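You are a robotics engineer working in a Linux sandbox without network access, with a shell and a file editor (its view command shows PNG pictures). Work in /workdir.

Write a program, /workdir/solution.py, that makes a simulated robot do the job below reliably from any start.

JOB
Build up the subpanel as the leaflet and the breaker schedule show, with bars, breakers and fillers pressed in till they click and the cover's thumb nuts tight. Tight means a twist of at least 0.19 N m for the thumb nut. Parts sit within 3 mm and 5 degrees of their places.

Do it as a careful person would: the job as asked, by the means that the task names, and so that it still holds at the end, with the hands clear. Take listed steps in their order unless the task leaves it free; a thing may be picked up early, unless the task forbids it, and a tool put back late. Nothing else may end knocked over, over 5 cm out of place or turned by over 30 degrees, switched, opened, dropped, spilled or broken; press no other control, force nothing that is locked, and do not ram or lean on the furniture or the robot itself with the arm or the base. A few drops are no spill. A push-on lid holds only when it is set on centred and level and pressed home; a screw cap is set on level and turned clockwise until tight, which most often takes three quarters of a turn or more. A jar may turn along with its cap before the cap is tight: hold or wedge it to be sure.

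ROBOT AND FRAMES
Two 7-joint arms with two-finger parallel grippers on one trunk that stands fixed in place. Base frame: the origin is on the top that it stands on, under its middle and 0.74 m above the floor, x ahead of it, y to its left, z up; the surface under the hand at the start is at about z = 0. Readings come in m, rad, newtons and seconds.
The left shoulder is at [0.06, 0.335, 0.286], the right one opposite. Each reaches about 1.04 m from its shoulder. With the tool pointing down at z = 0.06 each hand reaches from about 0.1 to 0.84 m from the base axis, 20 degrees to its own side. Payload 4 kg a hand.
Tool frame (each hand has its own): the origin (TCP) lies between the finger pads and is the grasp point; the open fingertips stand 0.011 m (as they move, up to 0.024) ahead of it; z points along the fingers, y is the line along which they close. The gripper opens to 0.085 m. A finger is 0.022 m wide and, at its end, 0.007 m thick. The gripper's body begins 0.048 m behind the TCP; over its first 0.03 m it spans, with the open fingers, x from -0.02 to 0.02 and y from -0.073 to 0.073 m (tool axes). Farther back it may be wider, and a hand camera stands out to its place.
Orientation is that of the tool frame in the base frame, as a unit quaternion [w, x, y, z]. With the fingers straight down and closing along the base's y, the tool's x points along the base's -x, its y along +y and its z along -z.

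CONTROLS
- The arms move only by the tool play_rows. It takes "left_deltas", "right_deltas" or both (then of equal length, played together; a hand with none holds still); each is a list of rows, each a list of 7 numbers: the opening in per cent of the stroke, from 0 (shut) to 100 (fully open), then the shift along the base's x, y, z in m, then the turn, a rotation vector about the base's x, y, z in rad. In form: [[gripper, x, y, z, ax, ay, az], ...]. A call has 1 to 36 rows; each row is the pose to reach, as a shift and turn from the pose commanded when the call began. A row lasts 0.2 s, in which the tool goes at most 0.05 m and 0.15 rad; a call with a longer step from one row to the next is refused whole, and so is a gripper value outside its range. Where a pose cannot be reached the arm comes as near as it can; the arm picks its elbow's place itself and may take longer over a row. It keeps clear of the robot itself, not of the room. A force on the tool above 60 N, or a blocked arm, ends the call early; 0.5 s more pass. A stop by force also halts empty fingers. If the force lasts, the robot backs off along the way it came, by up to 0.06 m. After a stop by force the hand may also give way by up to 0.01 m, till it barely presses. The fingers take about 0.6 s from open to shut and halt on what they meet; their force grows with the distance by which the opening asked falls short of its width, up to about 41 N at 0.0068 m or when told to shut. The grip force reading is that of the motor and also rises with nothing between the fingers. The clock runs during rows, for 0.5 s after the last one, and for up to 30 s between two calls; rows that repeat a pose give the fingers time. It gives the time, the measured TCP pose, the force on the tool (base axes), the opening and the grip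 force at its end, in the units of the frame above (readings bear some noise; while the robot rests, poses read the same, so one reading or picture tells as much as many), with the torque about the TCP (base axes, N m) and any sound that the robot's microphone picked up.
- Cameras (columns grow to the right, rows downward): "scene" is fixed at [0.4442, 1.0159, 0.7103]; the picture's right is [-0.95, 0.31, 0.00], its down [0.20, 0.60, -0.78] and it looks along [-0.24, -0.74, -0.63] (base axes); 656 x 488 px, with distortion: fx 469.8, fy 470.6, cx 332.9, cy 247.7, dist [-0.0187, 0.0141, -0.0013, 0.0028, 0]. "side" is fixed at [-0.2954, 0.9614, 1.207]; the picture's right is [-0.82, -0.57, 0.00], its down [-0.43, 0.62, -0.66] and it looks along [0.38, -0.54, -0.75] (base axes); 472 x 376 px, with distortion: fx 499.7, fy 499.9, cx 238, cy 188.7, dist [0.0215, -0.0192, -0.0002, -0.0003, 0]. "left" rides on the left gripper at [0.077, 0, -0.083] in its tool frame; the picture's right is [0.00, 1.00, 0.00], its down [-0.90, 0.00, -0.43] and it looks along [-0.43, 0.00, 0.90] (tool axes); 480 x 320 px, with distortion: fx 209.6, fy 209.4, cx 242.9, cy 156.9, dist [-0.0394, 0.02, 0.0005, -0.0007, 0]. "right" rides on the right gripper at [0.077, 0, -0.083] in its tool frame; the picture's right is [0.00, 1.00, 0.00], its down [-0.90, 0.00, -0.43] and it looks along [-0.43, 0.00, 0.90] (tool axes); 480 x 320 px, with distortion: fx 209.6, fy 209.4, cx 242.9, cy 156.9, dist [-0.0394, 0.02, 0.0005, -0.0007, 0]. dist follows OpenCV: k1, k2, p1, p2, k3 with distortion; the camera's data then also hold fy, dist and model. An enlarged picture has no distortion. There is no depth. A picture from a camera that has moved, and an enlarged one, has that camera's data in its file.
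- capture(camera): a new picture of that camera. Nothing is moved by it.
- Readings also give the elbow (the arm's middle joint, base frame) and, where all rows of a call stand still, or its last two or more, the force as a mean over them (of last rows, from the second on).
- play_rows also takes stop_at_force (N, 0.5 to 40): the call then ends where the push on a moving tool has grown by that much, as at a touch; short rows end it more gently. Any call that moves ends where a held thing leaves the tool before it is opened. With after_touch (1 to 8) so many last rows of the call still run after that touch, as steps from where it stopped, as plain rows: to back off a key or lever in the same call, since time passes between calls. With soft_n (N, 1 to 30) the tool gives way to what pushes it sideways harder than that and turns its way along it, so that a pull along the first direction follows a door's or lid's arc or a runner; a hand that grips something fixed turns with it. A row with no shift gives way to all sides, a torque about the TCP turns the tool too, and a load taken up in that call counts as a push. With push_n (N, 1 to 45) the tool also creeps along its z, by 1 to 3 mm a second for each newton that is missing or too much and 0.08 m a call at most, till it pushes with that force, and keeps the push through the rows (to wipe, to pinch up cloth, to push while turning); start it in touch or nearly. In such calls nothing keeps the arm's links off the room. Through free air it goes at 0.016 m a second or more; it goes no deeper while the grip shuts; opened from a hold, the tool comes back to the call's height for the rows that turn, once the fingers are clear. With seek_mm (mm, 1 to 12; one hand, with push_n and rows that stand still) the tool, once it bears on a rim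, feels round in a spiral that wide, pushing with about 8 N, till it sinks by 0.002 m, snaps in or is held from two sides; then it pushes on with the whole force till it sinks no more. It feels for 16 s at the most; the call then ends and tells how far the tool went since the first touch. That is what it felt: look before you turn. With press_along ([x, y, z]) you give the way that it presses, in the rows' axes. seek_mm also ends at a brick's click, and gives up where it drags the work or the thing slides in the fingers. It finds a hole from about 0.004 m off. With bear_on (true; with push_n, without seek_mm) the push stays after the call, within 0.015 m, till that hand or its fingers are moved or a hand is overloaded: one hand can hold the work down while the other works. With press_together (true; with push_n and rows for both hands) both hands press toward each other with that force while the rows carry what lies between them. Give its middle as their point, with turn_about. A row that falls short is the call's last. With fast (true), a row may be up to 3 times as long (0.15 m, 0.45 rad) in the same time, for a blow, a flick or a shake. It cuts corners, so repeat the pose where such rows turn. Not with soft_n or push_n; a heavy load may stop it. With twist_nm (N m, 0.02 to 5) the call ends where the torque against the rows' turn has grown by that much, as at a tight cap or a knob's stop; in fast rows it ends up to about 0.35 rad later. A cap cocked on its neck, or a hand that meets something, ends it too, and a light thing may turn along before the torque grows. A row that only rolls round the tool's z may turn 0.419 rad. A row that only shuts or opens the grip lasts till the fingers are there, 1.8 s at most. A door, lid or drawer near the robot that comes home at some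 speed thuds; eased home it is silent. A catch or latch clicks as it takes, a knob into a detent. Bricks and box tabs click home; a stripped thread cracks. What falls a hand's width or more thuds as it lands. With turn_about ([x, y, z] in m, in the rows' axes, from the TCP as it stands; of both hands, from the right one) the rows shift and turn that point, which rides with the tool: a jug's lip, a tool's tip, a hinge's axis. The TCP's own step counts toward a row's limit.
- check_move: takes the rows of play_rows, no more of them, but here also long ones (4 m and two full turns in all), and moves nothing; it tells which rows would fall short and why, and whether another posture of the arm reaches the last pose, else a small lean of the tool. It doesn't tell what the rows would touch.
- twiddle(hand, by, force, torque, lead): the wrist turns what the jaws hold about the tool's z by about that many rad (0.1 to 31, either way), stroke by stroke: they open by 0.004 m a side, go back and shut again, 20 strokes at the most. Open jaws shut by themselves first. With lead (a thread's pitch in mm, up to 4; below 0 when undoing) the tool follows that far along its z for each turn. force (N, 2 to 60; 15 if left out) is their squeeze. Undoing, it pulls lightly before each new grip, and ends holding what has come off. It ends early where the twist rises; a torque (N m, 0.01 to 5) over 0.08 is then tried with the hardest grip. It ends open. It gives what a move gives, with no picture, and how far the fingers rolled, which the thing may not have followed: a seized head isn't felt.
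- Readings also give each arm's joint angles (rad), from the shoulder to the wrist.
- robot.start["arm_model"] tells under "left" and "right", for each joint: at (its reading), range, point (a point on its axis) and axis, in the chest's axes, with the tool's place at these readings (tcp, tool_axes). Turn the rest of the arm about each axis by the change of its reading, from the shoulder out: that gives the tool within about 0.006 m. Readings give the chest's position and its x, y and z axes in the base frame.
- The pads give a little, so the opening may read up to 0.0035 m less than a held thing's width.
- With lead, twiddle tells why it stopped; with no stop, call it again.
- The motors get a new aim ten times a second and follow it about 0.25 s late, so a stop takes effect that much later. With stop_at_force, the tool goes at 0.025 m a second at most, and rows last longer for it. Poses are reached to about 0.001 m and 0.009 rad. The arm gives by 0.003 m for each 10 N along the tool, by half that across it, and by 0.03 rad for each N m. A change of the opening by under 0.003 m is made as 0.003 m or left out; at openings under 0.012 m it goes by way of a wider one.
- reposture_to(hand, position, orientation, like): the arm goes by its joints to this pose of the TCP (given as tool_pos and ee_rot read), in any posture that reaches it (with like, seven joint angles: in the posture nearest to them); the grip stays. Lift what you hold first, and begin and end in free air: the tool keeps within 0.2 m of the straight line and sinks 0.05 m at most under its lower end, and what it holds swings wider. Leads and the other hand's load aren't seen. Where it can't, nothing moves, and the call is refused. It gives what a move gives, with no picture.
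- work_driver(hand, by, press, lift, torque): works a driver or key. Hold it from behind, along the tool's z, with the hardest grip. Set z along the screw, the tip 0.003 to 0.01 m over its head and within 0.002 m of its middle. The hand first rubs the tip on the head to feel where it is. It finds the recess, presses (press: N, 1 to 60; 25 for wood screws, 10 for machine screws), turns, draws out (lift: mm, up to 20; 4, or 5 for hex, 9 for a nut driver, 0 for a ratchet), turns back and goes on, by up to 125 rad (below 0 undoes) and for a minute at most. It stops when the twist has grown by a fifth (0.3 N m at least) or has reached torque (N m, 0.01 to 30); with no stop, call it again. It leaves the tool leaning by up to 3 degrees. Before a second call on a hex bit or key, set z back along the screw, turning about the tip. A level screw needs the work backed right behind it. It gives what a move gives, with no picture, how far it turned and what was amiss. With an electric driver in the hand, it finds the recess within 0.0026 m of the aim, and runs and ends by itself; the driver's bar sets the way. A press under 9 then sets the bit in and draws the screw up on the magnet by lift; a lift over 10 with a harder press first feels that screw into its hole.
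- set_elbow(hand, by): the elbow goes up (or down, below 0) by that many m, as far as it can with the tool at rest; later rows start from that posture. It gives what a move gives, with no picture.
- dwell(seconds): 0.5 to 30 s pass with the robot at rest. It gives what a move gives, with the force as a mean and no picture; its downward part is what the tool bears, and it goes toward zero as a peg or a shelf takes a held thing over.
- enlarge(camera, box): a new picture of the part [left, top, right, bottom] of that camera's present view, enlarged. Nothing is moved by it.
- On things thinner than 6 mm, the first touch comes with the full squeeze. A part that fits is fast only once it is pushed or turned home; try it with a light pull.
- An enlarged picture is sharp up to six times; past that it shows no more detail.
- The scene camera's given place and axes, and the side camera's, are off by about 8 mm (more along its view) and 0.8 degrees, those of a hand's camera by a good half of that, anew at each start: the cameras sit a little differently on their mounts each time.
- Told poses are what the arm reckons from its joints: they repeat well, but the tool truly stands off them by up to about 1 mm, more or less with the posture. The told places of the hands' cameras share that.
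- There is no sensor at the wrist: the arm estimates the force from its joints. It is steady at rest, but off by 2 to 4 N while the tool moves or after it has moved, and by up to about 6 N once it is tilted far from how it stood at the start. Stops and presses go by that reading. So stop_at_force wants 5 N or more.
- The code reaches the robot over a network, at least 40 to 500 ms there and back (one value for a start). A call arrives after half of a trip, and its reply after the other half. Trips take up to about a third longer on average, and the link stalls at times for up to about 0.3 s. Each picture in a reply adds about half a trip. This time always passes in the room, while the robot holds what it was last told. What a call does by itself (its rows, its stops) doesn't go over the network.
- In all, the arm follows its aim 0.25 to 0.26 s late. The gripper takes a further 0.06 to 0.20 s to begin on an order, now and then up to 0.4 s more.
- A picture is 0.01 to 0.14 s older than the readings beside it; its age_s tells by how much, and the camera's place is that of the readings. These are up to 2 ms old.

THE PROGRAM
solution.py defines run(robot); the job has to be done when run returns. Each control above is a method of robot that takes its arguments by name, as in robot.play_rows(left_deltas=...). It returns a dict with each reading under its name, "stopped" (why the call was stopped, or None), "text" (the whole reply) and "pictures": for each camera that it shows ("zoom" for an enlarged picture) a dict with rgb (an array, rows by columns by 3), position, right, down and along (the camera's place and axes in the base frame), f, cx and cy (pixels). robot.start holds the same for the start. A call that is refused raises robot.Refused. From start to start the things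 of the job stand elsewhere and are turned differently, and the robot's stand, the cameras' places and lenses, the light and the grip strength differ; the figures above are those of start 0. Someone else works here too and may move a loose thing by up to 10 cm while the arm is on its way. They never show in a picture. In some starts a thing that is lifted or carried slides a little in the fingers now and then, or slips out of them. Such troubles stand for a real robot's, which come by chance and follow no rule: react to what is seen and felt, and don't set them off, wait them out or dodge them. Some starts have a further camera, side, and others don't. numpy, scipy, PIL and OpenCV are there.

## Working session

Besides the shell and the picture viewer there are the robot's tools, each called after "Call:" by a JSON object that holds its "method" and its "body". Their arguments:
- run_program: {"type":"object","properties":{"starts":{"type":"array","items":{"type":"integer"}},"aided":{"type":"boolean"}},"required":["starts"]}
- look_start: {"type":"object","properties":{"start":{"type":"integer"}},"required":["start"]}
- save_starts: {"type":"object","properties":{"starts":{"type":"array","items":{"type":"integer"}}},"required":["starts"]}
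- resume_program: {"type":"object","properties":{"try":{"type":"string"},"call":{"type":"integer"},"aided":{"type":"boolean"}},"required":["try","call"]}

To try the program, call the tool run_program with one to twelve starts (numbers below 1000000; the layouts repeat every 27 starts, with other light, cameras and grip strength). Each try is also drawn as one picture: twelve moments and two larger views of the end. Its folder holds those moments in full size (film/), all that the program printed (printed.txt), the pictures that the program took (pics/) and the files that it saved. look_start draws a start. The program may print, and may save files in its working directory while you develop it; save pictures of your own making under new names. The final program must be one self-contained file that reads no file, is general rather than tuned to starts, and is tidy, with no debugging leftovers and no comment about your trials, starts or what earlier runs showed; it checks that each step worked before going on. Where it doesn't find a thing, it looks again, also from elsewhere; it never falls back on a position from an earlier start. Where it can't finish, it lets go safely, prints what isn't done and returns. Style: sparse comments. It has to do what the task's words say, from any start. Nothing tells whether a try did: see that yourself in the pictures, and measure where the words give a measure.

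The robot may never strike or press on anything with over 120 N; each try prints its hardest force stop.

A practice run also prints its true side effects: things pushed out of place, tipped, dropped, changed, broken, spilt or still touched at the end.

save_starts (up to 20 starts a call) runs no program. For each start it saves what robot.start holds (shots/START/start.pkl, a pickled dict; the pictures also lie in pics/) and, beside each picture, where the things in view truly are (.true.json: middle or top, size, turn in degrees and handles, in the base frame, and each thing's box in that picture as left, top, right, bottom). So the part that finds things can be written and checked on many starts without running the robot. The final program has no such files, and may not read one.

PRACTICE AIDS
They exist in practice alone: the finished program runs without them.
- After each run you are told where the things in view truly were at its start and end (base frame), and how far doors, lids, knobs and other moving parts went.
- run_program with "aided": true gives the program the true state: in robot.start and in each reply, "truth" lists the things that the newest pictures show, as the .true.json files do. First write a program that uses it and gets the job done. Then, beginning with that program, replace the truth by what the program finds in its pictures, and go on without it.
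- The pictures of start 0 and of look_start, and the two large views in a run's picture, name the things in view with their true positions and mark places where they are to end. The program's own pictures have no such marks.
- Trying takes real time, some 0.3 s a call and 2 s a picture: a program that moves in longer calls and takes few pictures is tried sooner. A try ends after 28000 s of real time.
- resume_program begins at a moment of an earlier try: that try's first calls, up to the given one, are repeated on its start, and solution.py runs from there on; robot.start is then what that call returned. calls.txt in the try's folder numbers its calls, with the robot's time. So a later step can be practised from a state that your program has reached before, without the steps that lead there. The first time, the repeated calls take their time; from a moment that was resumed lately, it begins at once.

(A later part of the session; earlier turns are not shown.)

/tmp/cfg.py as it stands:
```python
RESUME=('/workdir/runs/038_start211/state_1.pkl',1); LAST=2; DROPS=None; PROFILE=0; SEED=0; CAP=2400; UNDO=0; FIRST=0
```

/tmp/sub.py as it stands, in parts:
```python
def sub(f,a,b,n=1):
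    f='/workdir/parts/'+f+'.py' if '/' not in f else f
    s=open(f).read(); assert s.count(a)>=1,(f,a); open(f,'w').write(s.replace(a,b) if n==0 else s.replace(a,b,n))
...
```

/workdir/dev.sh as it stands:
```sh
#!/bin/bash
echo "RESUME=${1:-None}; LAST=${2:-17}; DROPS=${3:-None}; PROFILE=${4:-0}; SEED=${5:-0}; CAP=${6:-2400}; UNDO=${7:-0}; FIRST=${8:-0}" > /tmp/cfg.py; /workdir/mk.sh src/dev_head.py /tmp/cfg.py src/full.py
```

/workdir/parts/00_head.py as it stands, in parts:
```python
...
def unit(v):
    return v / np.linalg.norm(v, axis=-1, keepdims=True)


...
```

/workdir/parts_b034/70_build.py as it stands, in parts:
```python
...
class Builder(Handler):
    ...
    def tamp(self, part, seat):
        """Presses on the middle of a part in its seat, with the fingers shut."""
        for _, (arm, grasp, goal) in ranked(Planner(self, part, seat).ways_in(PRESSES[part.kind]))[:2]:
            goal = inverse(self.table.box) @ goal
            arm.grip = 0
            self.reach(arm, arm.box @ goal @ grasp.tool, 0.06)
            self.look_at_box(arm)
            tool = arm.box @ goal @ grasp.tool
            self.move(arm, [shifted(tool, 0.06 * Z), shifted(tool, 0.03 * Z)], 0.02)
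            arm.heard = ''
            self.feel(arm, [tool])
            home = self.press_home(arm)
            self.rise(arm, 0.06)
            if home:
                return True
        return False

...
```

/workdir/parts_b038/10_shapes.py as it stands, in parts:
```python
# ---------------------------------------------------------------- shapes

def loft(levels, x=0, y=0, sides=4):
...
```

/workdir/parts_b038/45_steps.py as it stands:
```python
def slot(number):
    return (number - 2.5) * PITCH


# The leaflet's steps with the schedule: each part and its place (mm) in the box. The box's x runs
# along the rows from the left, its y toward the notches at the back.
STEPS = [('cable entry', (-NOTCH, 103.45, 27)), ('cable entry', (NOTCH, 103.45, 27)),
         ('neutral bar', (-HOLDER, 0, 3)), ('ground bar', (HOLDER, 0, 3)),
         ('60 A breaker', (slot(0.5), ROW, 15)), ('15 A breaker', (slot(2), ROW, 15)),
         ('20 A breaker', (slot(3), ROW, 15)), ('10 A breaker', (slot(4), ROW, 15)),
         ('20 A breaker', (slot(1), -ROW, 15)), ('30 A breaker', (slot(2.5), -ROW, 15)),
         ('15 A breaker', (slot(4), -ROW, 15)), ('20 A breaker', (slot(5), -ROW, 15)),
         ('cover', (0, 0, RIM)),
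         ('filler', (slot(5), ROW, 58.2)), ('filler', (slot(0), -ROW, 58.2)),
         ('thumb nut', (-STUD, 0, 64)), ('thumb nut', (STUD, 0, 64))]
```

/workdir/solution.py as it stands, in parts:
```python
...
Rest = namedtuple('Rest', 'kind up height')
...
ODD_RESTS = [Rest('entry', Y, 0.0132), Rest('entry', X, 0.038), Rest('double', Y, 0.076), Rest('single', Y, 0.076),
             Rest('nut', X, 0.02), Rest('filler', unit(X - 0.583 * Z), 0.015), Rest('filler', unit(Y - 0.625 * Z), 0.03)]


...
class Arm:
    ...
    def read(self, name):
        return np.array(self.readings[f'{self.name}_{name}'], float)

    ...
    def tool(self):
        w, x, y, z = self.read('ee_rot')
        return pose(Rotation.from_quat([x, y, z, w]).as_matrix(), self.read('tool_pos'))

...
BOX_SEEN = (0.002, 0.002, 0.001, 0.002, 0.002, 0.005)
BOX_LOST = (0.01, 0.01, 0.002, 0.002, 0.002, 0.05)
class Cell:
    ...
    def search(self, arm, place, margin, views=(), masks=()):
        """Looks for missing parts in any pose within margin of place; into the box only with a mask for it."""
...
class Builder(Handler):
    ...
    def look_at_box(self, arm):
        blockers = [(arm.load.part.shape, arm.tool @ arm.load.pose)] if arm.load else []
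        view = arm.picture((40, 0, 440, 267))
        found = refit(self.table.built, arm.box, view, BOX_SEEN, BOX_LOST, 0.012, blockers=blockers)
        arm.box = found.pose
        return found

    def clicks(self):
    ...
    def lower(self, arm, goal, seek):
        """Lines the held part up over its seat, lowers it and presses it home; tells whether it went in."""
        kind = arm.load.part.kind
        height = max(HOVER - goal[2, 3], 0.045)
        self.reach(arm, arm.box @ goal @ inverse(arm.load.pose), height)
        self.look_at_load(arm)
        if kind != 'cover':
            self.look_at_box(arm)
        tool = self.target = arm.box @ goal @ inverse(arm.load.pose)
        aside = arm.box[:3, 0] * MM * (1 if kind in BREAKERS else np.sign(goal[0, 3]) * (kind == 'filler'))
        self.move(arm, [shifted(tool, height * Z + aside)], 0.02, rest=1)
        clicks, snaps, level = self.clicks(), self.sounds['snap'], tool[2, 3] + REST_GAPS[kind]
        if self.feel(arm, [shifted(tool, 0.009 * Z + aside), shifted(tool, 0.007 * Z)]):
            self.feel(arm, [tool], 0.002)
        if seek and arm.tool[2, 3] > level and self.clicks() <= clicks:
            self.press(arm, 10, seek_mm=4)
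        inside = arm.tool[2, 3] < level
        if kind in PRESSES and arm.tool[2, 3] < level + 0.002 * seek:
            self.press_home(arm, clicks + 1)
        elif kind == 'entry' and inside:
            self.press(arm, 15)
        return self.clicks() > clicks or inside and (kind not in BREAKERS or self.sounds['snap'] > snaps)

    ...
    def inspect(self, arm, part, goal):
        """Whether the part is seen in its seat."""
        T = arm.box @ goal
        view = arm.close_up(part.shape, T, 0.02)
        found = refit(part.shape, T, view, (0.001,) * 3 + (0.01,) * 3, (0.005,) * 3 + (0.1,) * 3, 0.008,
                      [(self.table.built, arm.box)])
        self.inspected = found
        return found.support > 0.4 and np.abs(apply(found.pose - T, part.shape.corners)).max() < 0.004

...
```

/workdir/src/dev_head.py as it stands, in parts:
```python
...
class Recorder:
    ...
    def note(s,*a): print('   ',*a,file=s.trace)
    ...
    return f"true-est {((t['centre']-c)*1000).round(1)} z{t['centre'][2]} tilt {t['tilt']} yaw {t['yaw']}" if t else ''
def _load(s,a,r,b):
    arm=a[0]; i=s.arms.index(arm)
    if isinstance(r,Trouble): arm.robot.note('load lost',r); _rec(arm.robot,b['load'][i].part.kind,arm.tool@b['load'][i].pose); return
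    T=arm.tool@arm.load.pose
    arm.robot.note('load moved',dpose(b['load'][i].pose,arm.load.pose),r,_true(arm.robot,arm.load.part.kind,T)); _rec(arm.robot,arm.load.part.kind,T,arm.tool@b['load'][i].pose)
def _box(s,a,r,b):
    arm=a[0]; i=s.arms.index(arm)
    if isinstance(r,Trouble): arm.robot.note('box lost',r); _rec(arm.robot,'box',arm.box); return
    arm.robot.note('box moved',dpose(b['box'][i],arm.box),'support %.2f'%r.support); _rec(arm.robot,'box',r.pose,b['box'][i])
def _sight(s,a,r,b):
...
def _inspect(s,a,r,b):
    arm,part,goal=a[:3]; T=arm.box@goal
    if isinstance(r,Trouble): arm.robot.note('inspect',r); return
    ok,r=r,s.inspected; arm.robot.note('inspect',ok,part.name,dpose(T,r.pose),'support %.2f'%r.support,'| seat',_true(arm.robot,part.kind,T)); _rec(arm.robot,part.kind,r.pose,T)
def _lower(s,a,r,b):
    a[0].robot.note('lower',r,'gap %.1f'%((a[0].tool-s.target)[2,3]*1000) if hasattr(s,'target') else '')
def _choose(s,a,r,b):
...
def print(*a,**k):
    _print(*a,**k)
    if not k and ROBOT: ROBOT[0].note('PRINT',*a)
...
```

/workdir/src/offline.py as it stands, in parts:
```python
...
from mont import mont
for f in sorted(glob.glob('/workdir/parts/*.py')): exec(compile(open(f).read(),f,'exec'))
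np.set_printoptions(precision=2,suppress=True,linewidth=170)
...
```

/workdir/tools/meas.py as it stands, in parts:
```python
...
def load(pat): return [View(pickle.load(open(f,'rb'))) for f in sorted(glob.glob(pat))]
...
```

```bash
cd /workdir; cat parts/15_view.py parts/25_calib.py; awk 'length>120{print FILENAME": "FNR": "length}' parts/*; python3 -m pyflakes solution.py 2>&1 | head; python3 - <<'EOF'
import ast,re
s=open('/workdir/solution.py').read(); t=ast.parse(s)
names=set()
for n in ast.walk(t):
    if isinstance(n,(ast.FunctionDef,ast.ClassDef)): names.add(n.name)
for n in t.body:
    if isinstance(n,ast.Assign):
        for x in ast.walk(n.targets[0]):
            if isinstance(x,ast.Name): names.add(x.id)
for n in ast.walk(t):
    if isinstance(n,ast.Attribute) and isinstance(n.ctx,ast.Store): names.add(n.attr)
print([n for n in names if len(re.findall(r'\b'+n+r'\b',s))<2])
EOF
```

```text
# ---------------------------------------------------------------- pictures

# Edge images are kept as whole numbers, with so many to a grey level.
FINE = 64


def ramp(value, low, high):
    return np.clip((value - low) / (high - low), 0, 1)


def disc(radius):
    return cv2.getStructuringElement(cv2.MORPH_ELLIPSE, (2 * radius + 1,) * 2)


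def sample(image, uv):
    uv = uv.astype(np.float32)
    if uv.size == 0:
        return np.zeros(uv.shape[:-1] + image.shape[2:])
    values = cv2.remap(image, uv.reshape(len(uv), -1, 2), None, cv2.INTER_LINEAR, None, cv2.BORDER_REPLICATE)
    return values.reshape(uv.shape[:-1] + image.shape[2:])


class View:
    """An enlarged picture of a hand camera. Warmth, the log of red over blue, tells wood from parts."""

    def __init__(self, picture, arm):
        self.arm, self.tool, self.opening = arm, arm.tool, arm.opening
        u, _, v = np.linalg.svd(np.stack([picture[axis] for axis in ('right', 'down', 'along')], 1))
        self.told = pose(u @ v, picture['position'])
        self.focal, self.middle = picture['f'], np.array([picture['cx'], picture['cy']])
        self.rgb, rgb = picture['rgb'], picture['rgb'].astype(np.float32)
        self.size = np.array(rgb.shape[1::-1])
        tint = np.log((rgb[..., :1] + 10) / (rgb[..., 2:] + 10))
        levels = cv2.GaussianBlur(np.dstack([16 * np.sqrt(rgb + 4), 60 * tint]), (0, 0), 0.8)
        self.edge_image = (FINE * levels).astype(np.int16)

    @property
    def camera(self):
        return self.told @ self.arm.camera_error

    def tones(self):
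        """Brightness, warmth and greenness of each pixel."""
        logs = cv2.log(cv2.GaussianBlur(self.rgb.astype(np.float32), (0, 0), 1) + 3)
        return cv2.transform(logs, np.array([[1 / 3, 1 / 3, 1 / 3], [1, 0, -1], [-0.5, 1, -0.5]]))

    @cached_property
    def foreground(self):
        brightness, warmth, greenness = cv2.split(self.tones() - self.arm.wood)
        dark = ramp(-brightness, 0.3, 0.8)
        mask = np.maximum.reduce([ramp(0.1 * dark - warmth, 0.14, 0.26), ramp(warmth, 0.28, 0.42),
                                  ramp(np.abs(greenness), 0.08, 0.14)]).astype(np.float32)
        return cv2.morphologyEx(mask, cv2.MORPH_CLOSE, np.ones((3, 3)))

    def slopes(self, radius):
        """How well an edge across each of eight directions is borne out within radius of each pixel."""
        du, dv = (cv2.Sobel(self.edge_image, cv2.CV_32F, *order) / (8 * FINE) for order in ((1, 0), (0, 1)))
        maps = [ramp(np.linalg.norm(du * np.cos(a) + dv * np.sin(a), axis=2), 2, 12)
                for a in np.arange(8, dtype=np.float32) * np.pi / 8]
        return np.array([cv2.GaussianBlur(cv2.dilate(image, disc(int(radius))), (0, 0), 1 + 0.4 * radius)
                         for image in maps])

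    def project(self, points):
        local = apply(inverse(self.camera), points)
        return self.middle + self.focal * local[..., :2] / np.maximum(local[..., 2:], 0.005)

    def shows(self, points, border=3):
        uv = self.project(points)
        return ((uv > border) & (uv < self.size - border - 1)).all(-1)

    def on_plane(self, image, height, outside):
        """The image as it lies on the level plane at that height."""
        lens = np.array([[self.focal, 0, self.middle[0]], [0, self.focal, self.middle[1]], [0, 0, 1]])
        cells = np.array([[0, CELL, TABLE.low[0]], [CELL, 0, TABLE.low[1]], [0, 0, height], [0, 0, 1]])
        matrix = lens @ inverse(self.camera)[:3] @ cells
        return cv2.warpPerspective(image, matrix, TABLE.shape[::-1], None, cv2.INTER_LINEAR | cv2.WARP_INVERSE_MAP,
                                   cv2.BORDER_CONSTANT, outside)

    def silhouette(self, things, grow):
        mask = np.zeros(self.size[::-1], np.uint8)
        for shape, T in things:
            if self.shows(apply(T, shape.corners), -20).any():
                for solid in shape.solids:
                    outline = cv2.convexHull(np.round(self.project(apply(T, solid))).astype(np.int32))
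                    cv2.fillConvexPoly(mask, outline, 1)
        return cv2.dilate(mask, disc(grow)) > 0

    def in_sight(self, points, blockers):
        keep = self.shows(points)
        for other, place in [(finger_shape(round(self.opening / MM)), self.tool), *blockers]:
            local = inverse(place)
            keep[keep] = ~other.hides(apply(local, points[keep]), apply(local, self.camera[:3, 3]), 0.7 * MM)
        return keep

    def open_edges(self, shape, T, blockers=()):
        """Indices of the shape's edge points in plain sight, and which of them lie on an outline."""
        seen, outline = shape.visible_edges(apply(inverse(T), self.camera[:3, 3]))
        keep = self.in_sight(apply(T, shape.points[seen]), blockers)
        return seen[keep], outline[keep]

    def normals(self, points, tangents):
        uv = self.project(points)
        along = unit(self.project(points + 0.1 * MM * tangents) - uv + 1e-9)
        return uv, along[:, ::-1] * (1, -1)

    def nearest_edges(self, uv, normals, radius):
        """How far along each normal the picture's best edge lies, and how strong it is."""
        steps = np.arange(-radius - 1, radius + 1.01, 0.5)
        line, across = uv[:, None] + steps[:, None] * normals[:, None], normals[:, None, ::-1] * (1, -1)
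        profile = np.mean([sample(self.edge_image, line + k * across) for k in (-1.5, 0, 1.5)], 0) / FINE
        slope = np.linalg.norm(profile[:, 2:] - profile[:, :-2], axis=2)
        before, here, after, steps = slope[:, :-2], slope[:, 1:-1], slope[:, 2:], steps[2:-2]
        merit = np.where((here >= before) & (here > after), here * np.exp(-(steps / radius) ** 2), 0)
        best = np.arange(len(uv)), merit.argmax(1)
        curve = np.minimum(before[best] - 2 * here[best] + after[best], -1e-6)
        offsets = steps[best[1]] + np.clip(0.25 * (before[best] - after[best]) / curve, -0.5, 0.5)
        return offsets, np.where(merit[best] > 0, here[best], 0)


# support is the share of the shape's edges that the pictures bear out; evidence grows with their length.
Fit = namedtuple('Fit', 'pose support evidence information')


def fit(shape, T, views, spread, search, axes=np.eye(3), blockers=(), lead=0):
    """Moves the shape from T onto the pictures' edges.

    spread tells how far T may be off along and about the axes, search how far away edges are looked for.
    """
    basis = np.kron(np.eye(2), axes)
    prior = basis @ np.diag(np.asarray(spread, float) ** -2) @ basis.T
    first, matches, information = T @ pose(p=shape.centre), np.zeros(1), prior
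    T = shifted(T, lead)
    for k, share in enumerate((1, 0.7, 0.45, 0.25, 0.12, 0.05, 0.05)):
        if k in (0, 3):
            seen = [(view, *view.open_edges(shape, T, blockers)) for view in views]
            seen = [entry for entry in seen if len(entry[1]) > 5]
        if not seen:
            break
        centre, terms = apply(T, shape.centre), []
        for view, indices, outline in seen:
            points = apply(T, shape.points[indices])
            uv, normals = view.normals(points, shape.tangents[indices] @ T[:3, :3].T)
            local = apply(inverse(view.camera), points)
            pixel = local[:, 2].mean() / view.focal
            radius, blur = max(2, round(share * search / pixel)), max(0.8, 0.25 * MM / pixel)
            offsets, strength = view.nearest_edges(uv, normals, radius)
            rate = np.c_[normals, -(normals * local[:, :2]).sum(1) / local[:, 2]] * view.focal / local[:, 2:]
            rate = rate @ view.camera[:3, :3].T
            weight = ramp(strength, 2.5, 10) * np.where(outline, 1, 0.6) * min(1, 40 / len(uv)) / blur ** 2
            terms.append(np.c_[rate, np.cross(points - centre, rate), offsets, weight, strength,
                               np.tile([max(0.3 * radius, 0.75 * blur), blur], (len(uv), 1))])
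        terms = np.vstack(terms)
        rates, (offsets, weight, strength, scale, blur) = terms[:, :6], terms[:, 6:].T
        drift, step = step_between(first, T @ pose(p=shape.centre)), np.zeros(6)
        for _ in range(5):
            weighted = rates.T * weight / (1 + ((offsets - rates @ step) / scale) ** 2)
            information = weighted @ rates + prior
            step = np.linalg.solve(information, weighted @ offsets - prior @ drift)
        T = nudged(T, step, centre)
        matches = (np.abs(offsets - rates @ step) < blur) * ramp(strength, 2, 5)
    return Fit(T, float(matches.mean()), (matches - 0.3).sum(), information)


def likeliest(expected, *others):
    """The expected fit, unless another one is clearly better."""
    best = max(others, key=lambda found: found.evidence)
    return best if best.evidence > 1.1 * expected.evidence + 10 else expected


def search_fit(shape, T, view, spread, reach, blockers=()):
    """A fit for when T may be off by up to reach: it is begun from the best shifts in the picture."""
    indices, _ = view.open_edges(shape, T, blockers)
    uv, normals = view.normals(apply(T, shape.points[indices]), shape.tangents[indices] @ T[:3, :3].T)
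    directions = np.round(np.arctan2(normals[:, 1], normals[:, 0]) * 8 / np.pi).astype(int) % 8
    pixel = abs(apply(inverse(view.camera), apply(T, shape.centre))[2]) / view.focal
    steps = np.linspace(-reach, reach, 25) / pixel
    shifts = np.stack(np.meshgrid(steps, steps), -1)
    u, v = np.moveaxis(np.clip(np.round(uv + shifts[:, :, None]).astype(int), 0, view.size - 1), -1, 0)
    scores = view.slopes(min(6, 0.3 * (steps[1] - steps[0])))[directions, v, u].sum(2)
    peaks = scores == cv2.dilate(scores, np.ones((3, 3)))
    moves = shifts[peaks][np.argsort(-scores[peaks])[:3]] * pixel @ view.camera[:3, :2].T
    return max((fit(shape, T, [view], spread, 0.003, blockers=blockers, lead=move) for move in moves),
               key=lambda found: found.evidence)


def refit(shape, T, view, near, far, reach, blockers=()):
    """A fit with the spread near, unless one with the spread far is clearly better."""
    close = fit(shape, T, [view], near, 0.002, blockers=blockers)
    return close if close.support > 0.85 else likeliest(close, search_fit(shape, T, view, far, reach, blockers))


def outline_match(shape, T, views, blockers=()):
    """Near 1 where the shape's outline parts foreground from wood. Low down, a part may mirror the wood."""
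    terms = []
    for view in views:
        indices, outline = view.open_edges(shape, T, blockers)
        indices, eye = indices[outline], view.camera[:3, 3]
        points = apply(T, shape.points[indices])
        out = unit(np.cross(shape.tangents[indices] @ T[:3, :3].T, points - eye))
        out *= np.sign((out * ((shape.n1 + shape.n2)[indices] @ T[:3, :3].T)).sum(1))[:, None]
        inset = np.maximum(2 * MM, 3 * np.linalg.norm(points - eye, axis=1, keepdims=True) / view.focal)
        within, beyond = points - inset * out, points + 2.5 * MM * out
        tests = [(beyond, shape, T)] + [(p, *blocker) for p in (within, beyond) for blocker in blockers]
        free = ~np.any([other.hides(apply(inverse(place), eye + 1.5 * (p - eye)), apply(inverse(place), eye))
                        for p, other, place in tests], 0)
        inside, outside = (sample(view.foreground, view.project(p[free])) for p in (within, beyond))
        terms.append(np.maximum(inside, 0.6 * ramp(points[free, 2], 0.006, 0.002)) - outside)
    terms = np.concatenate(terms + [[]])
    return terms.sum() / (len(terms) + 5)


def tone(views, shape, T, ranges, blockers):
    """Brightness, warmth and greenness against the wood's, of the faces of a block of the shape (mm)."""
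    low, high = np.array(ranges, float).T * MM
    spots = np.array(list(itertools.product((0.3, 0.4, 0.6, 0.7), repeat=3)))
    values, weights = [], []
    for (view, tones), axis, side in itertools.product([(view, view.tones()) for view in views], range(3), (0, 1)):
        points = low + (high - low) * np.unique(np.where(np.arange(3) == axis, side, spots), axis=0)
        normal, eye = np.eye(3)[axis] * (2 * side - 1), apply(inverse(T), view.camera[:3, 3])
        points = points[~shape.hides(points + 0.5 * MM * normal, eye) & view.in_sight(apply(T, points), blockers)]
        facing, uv = unit(eye - low) @ normal, view.project(apply(T, points))
        if facing > 0.3 and len(points):
            values.append(np.median(sample(tones, uv), 0) - view.arm.wood)
            weights.append(len(points) * facing ** 2 * (1.3 + T[2, :3] @ normal) ** 2)
    return np.average(values, 0, weights) if values else np.full(3, np.nan)


def wood_tone(views):
    pixels = np.vstack([view.tones()[::4, ::4].reshape(-1, 3) for view in views])
    return np.median(pixels[pixels[:, 1] > np.percentile(pixels[:, 1], 8) + 0.3], 0)
def is_aloft(T):
    """Whether the open hand is clear of the walls and of all that can stand on the table, unseen."""
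    points = apply(T, hand_shape(85).corners)
    x, y, z = points.T
    by_robot = np.hypot(x[:, None] - (0, 0.06, 0.06), y[:, None] - (0, 0.335, -0.335)).min()
    return z.min() > 0.14 and (x < np.where(z > 0.3, 0.58, 0.52)).all() and y.max() < 0.74 and by_robot > 0.11


def orbit(arm, target, tilts, distances, count):
    """Poses for views of target from sides as different as can be."""
    leans = [(0, 0)] + list(itertools.product(np.array(tilts) * DEG, np.arange(0, 360, 30) * DEG))
    options = [viewpoint(target, tool_axes(yaw * DEG, *lean), distance)
               for lean in leans for yaw in range(0, 360, 30) for distance in distances]
    options = [T for T in options if arm.slack(T) > 0.2 and is_aloft(T)]
    chosen = options[:1]
    while options and len(chosen) < count:
        chosen.append(max(options, key=lambda T: min(
            3 * np.linalg.norm(T[:3, 2] - C[:3, 2]) + np.linalg.norm(T[:3, 0] - C[:3, 0]) for C in chosen)))
    return sorted(chosen, key=lambda T: arm.posture(T)[6])


def calibrate(arm, views, box):
    """Sets the error of the arm's camera mount from views of the box, and gives the box's pose."""
    spread = (0.01, 0.01, 0.01, 0.02, 0.02, 0.02)
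    for reach in (0.022, 0.006):
        sightings = []
        for view in views:
            found = box_in(view, box, spread, reach)
            if found.support > 0.55:
                noise = np.linalg.inv(found.information) + np.diag(np.repeat([0.4 * MM, 0.07 * DEG], 3) ** 2)
                sightings.append((view.told, inverse(view.camera) @ found.pose,
                                  np.linalg.cholesky(np.linalg.inv(noise)).T))

        def unpack(x, box=box):
            return pose(turn(x[3:6]), x[:3]), nudged(box, x[6:], box[:3, 3])

        def misfit(x):
            error, place = unpack(x)
            terms = [weight @ step_between(place, told @ error @ seen) for told, seen, weight in sightings]
            return np.concatenate(terms + [x[:6] / np.repeat([0.01, 0.02], 3), x[6:] / spread,
                                           place[:2, 2] / 0.002])

        arm.camera_error, box = unpack(least_squares(misfit, np.zeros(12), x_scale=0.001, loss='soft_l1').x)
    return box
parts/16_find.py: 41: 121
python3.13: No module named pyflakes
['inspected']
```

```bash
cd /workdir; cat > /tmp/e.py <<'EOF'
exec(open('/workdir/src/sub.py').read())
sub('70_build','''        found = refit(self.table.built, arm.box, view, BOX_SEEN, BOX_LOST, 0.012, blockers=blockers)
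        arm.box = found.pose
        return found
''','''        arm.box = refit(self.table.built, arm.box, view, BOX_SEEN, BOX_LOST, 0.012, blockers=blockers).pose
''')
sub('70_build','tool = self.target = arm.box','tool = arm.box')
sub('70_build','''        self.inspected = found
''','')
sub('16_find','''             Rest('nut', X, 0.02), Rest('filler', unit(X - 0.583 * Z), 0.015), Rest('filler', unit(Y - 0.625 * Z), 0.03)]''',
'''             Rest('nut', X, 0.02), Rest('filler', unit(X - 0.583 * Z), 0.015),
             Rest('filler', unit(Y - 0.625 * Z), 0.03)]''')
s=open('parts/00_head.py').read(); h='# ---------------------------------------------------------------- shapes\n'
i=s.index(h); open('parts/00_head.py','w').write(s[:i].rstrip()+'\n')
t=open('parts/10_shapes.py').read(); open('parts/10_shapes.py','w').write(s[i:].rstrip()+'\n\n'+t if not t.startswith('# ---') else t)
t=open('parts/25_calib.py').read(); open('parts/25_calib.py','w').write('# ---------------------------------------------------------------- viewpoints and calibration\n\n'+t)
t=open('parts/45_steps.py').read(); open('parts/12_steps.py','w').write('# ---------------------------------------------------------------- the job\n\n'+t)
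import os,glob; os.remove('parts/45_steps.py')
for f in glob.glob('parts/*.py'):
    t=open(f).read().strip()+'\n'; open(f,'w').write(t)
d=open('src/dev_head.py').read()
d=d.replace("def _load(s,a,r,b):","""_refit=refit; LASTFIT=[None]
def refit(*a,**k):
    LASTFIT[0]=_refit(*a,**k); return LASTFIT[0]
def _load(s,a,r,b):""")
d=d.replace("    arm.robot.note('box moved',","    r=LASTFIT[0]; arm.robot.note('box moved',").replace("ok,r=r,s.inspected","ok,r=r,LASTFIT[0]")
d=d.replace("""'gap %.1f'%((a[0].tool-s.target)[2,3]*1000) if hasattr(s,'target') else '')""","""'gap %.1f'%((a[0].tool@a[0].load.pose-a[0].box@a[1])[2,3]*1000) if a[0].load else '')""")
open('src/dev_head.py','w').write(d)
EOF
head -5 parts/10_shapes.py; tail -5 parts/00_head.py; python3 /tmp/e.py; cat > mk.sh <<'EOF'
#!/bin/bash
cd /workdir; first=1; for f in parts/*.py; do [ $first = 1 ] || { echo; echo; }; first=0; cat $f; done > solution.py; for f in "$@"; do cat $f >> solution.py; done; python3 -m py_compile solution.py; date
EOF
./mk.sh; grep -n -B3 -A3 '^# ------' solution.py | head -120; python3 -m pycodestyle --max-line-length=120 solution.py 2>&1 | head
```

```text
# ---------------------------------------------------------------- shapes

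def loft(levels, x=0, y=0, sides=4):
    """Corners of a convex solid with a (z, half x, half y) outline at each level."""
    angles = (np.arange(sides) + 0.5) * 2 * np.pi / sides

def frame(y, z):
    return np.stack([np.cross(y, z), y, z], 1)


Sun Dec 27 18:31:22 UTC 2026
31-        self.place = place
32-
33-
34:# ---------------------------------------------------------------- poses
35-
36-def turn(vector):
37-    """The rotation matrix of a rotation vector."""
--
101-
102-
103-
104:# ---------------------------------------------------------------- shapes
105-
106-def loft(levels, x=0, y=0, sides=4):
107-    """Corners of a convex solid with a (z, half x, half y) outline at each level."""
--
296-                  block((30, 80), (-46, 46), (-166, -140))] + finger_solids(opening_mm), 6)
297-
298-
299:# ---------------------------------------------------------------- pictures
300-
301-# Edge images are kept as whole numbers, with so many to a grey level.
302-FINE = 64
--
527-    return np.median(pixels[pixels[:, 1] > np.percentile(pixels[:, 1], 8) + 0.3], 0)
528-
529-
530:# ---------------------------------------------------------------- finding things
531-
532-CELL = 0.002
533-CERTAIN, SURE, FAIR, LIKELY = 1.55, 1.35, 1.17, 0.9
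--
754-    return found
755-
756-
757:# ---------------------------------------------------------------- arms
758-
759-STROKE = 0.085
760-CAMERA_MOUNT = pose(frame(np.array([-0.9027, 0, -0.4303]), np.array([-0.4303, 0, 0.9027])),
--
990-    return box
991-
992-
993:# ---------------------------------------------------------------- the table
994-
995-class Table:
996-    """What stands on the table: the box with what is built into it, loose parts and other things."""
--
1095-    return (points[:, 2] - heights[TABLE.cells(points)]).min()
1096-
1097-
1098:# ---------------------------------------------------------------- parts that have fallen
1099-
1100-RANDOM = np.random.default_rng(0)
1101-ASPECTS = unit(RANDOM.normal(size=(400, 3))).astype(np.float32)
--
1201-    return Part(kind, name, found.pose, found.support, fallen=True) if merit > 0 and found.support > 0.45 else None
1202-
1203-
1204:# ---------------------------------------------------------------- planning
1205-
1206-SLACK, HOVER = 0.1, 0.1
1207-# How much wider than a part the fingers stand to take it and to let it go.
--
1549-         ('thumb nut', (-STUD, 0, 64)), ('thumb nut', (STUD, 0, 64))]
1550-
1551-
1552:# ---------------------------------------------------------------- moving about and looking
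1553-
1554-BOX_SEEN = (0.002, 0.002, 0.001, 0.002, 0.002, 0.005)
1555-BOX_LOST = (0.01, 0.01, 0.002, 0.002, 0.002, 0.05)
--
1771-                table.map_clutter(shots, place)
1772-
1773-
1774:# ---------------------------------------------------------------- handling parts
1775-
1776-# A held part: its pose in the tool's frame as last seen and as it was taken, and where it lay.
1777-Load = namedtuple('Load', 'part pose taken width origin')
--
1936-        self.set_down(arm, goal)
1937-
1938-
1939:# ---------------------------------------------------------------- building up
1940-
1941-TIGHT, THREAD = 0.36, 1.0
1942-# How far above its seat a part that has found its way in may come to rest.
python3.13: No module named pycodestyleTraceback (most recent call last):
  File "/tmp/e.py", line 14, in <module>
    i=s.index(h); open('parts/00_head.py','w').write(s[:i].rstrip()+'\n')
ValueError: substring not found
```

```bash
cd /workdir; python3 - <<'EOF'
s=open('/tmp/e.py').read()
i=s.index("t=open('parts/25_calib.py')")
exec(s[i:])
EOF
./mk.sh; grep -n '^# ------' solution.py; python3 - <<'EOF'
import re
s=open('/workdir/solution.py').read()
print(len(re.findall(r'\n\n\n\n',s)), [l for l in s.split('\n') if len(l)>120 or l!=l.rstrip()])
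EOF
grep -n "LASTFIT\|def _lower" -A1 src/dev_head.py | head -20
cat > /tmp/s.py <<'EOF'
import glob,re,collections
C=collections.Counter()
for d in sorted(glob.glob('/workdir/runs/03[3478]_*/trace.txt')):
    L=open(d).read().split('\n')
    for i,l in enumerate(L):
        if 'PRINT' in l and 'slipped' in l:
            prev=[x for x in L[:i] if re.match(r'\d+ ',x)][-1]
            m=re.search(r'the (.*) slipped',l.split(':')[-1]); nm=m.group(1).split()[-1]
            f=[x for x in L[i:i+120] if 'fallen' in x or 'choose' in x][:1]
            C[nm]+=1
            if nm=='bar': print(d.split('/')[-2],prev[:90],'|',f[0].strip()[:110] if f else '')
print(C, len(glob.glob('/workdir/runs/03[3478]_*/trace.txt')))
EOF
python3 /tmp/s.py
```

```text
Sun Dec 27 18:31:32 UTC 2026
34:# ---------------------------------------------------------------- poses
102:# ---------------------------------------------------------------- shapes
297:# ---------------------------------------------------------------- the job
316:# ---------------------------------------------------------------- pictures
547:# ---------------------------------------------------------------- finding things
774:# ---------------------------------------------------------------- arms
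962:# ---------------------------------------------------------------- viewpoints and calibration
1010:# ---------------------------------------------------------------- the table
1115:# ---------------------------------------------------------------- parts that have fallen
1221:# ---------------------------------------------------------------- planning
1552:# ---------------------------------------------------------------- moving about and looking
1774:# ---------------------------------------------------------------- handling parts
1939:# ---------------------------------------------------------------- building up
0 []
80:_refit=refit; LASTFIT=[None]
81-def refit(*a,**k):
82:    LASTFIT[0]=_refit(*a,**k); return LASTFIT[0]
83-def _load(s,a,r,b):
--
91:    r=LASTFIT[0]; arm.robot.note('box moved',dpose(b['box'][i],arm.box),'support %.2f'%r.support); _rec(arm.robot,'box',r.pose,b['box'][i])
92-def _sight(s,a,r,b):
--
97:    ok,r=r,LASTFIT[0]; arm.robot.note('inspect',ok,part.name,dpose(T,r.pose),'support %.2f'%r.support,'| seat',_true(arm.robot,part.kind,T)); _rec(arm.robot,part.kind,r.pose,T)
98:def _lower(s,a,r,b):
99-    a[0].robot.note('lower',r,'gap %.1f'%((a[0].tool@a[0].load.pose-a[0].box@a[1])[2,3]*1000) if a[0].load else '')
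033_start109 179 528s play l travel<reach<set_down p[204.   15.4 131.7] F[ 2. -0.  2.] w0.0 {'stopped': | 
033_start117 160 370s play r travel<reach<drop p[342.5 -87.5 152.1] F[-1.  1. -1.] w0.0 {'stopped': 'st | fallen neutral bar 17s not found
034_start140 214 447s play l travel<reach<hand_over p[383.7  14.  156. ] F[0. 2. 2.] w0.0  | fallen neutral bar 16s [-330.18    3.09    9.03] up [-1.    0.   -0.04] support 0.69 true-est [-0.3 -0.  -0.7]
034_start140 260 562s play r travel<reach<lower p[ 343.1 -217.9  147. ] F[-3. -2.  1.] w0.0 {'stopped': | fallen neutral bar 16s not found
034_start140 323 752s play l travel<reach<lower p[ 322.  -261.   143.8] F[-0.  2.  0.] w0.0 {'stopped': | fallen neutral bar 20s [-172.19  123.45    9.22] up [-1.   -0.    0.02] support 0.70 true-est [ 2.   0.4 -0.7]
034_start140 372 885s play l travel<reach<lower p[386.6 -33.1 155.1] F[1. 2. 0.] w0.0 {'stopped': 'stop | fallen neutral bar 17s [-317.79   27.36    9.4 ] up [1.   0.   0.01] support 0.61 true-est [ 0.5  0.5 -1.1] z0
034_start143 198 483s play l rise<pick<bring p[100.4 -91.9 117.8] F[ 0. -1. -0.] w0.0 {'stopped': 'stop | choose ('neutral bar', array([ 0.09, -0.1 ,  0.01]), 'pass', 'left')
034_start152 191 476s play r travel<reach<lower p[330.8  10.3 157.7] F[ 2. -1.  0.] w0.0 {'stopped': 's | fallen neutral bar 21s [15.55 90.77 15.91] up [-0.53 -0.01 -0.85] support 0.76 true-est [-1.2  1.3 -0.6] z0.01
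034_start161 173 458s play l travel<reach<hand_over p[323.1 460.5 131.9] F[0. 1. 0.] w0.0 {'stopped': ' | fallen neutral bar 19s [-361.76  -38.42    9.83] up [ 1.    0.   -0.03] support 0.75 true-est [-1.3  0.7  0.1]
037_start162 200 471s play l rise<pick<bring p[490.2 -60.  128. ] F[ 1. -2.  0.] w0.0 {'stopped': 'stop | choose ('ground bar', array([ 0.54, -0.07,  0.01]), 'drag', 'left')
037_start168 283 633s play l rise<pick<bring p[ 110.  -191.7  110. ] F[ 1. -1. -0.] w0.0 {'stopped': 's | choose ('neutral bar', array([ 0.09, -0.21,  0.01]), 'pass', 'left')
Counter({'breaker': 43, 'bar': 11, 'entry': 8, 'nut': 2}) 46
```

```bash
cd /workdir; ./dev.sh None 17 None 0 0 6000 0; du -sh runs; df -h /workdir | tail -1; pkill -f t40.py; true
```

```text
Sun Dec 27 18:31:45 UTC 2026
12G	runs
/dev/vda        252G   13G   69G  16% /
```

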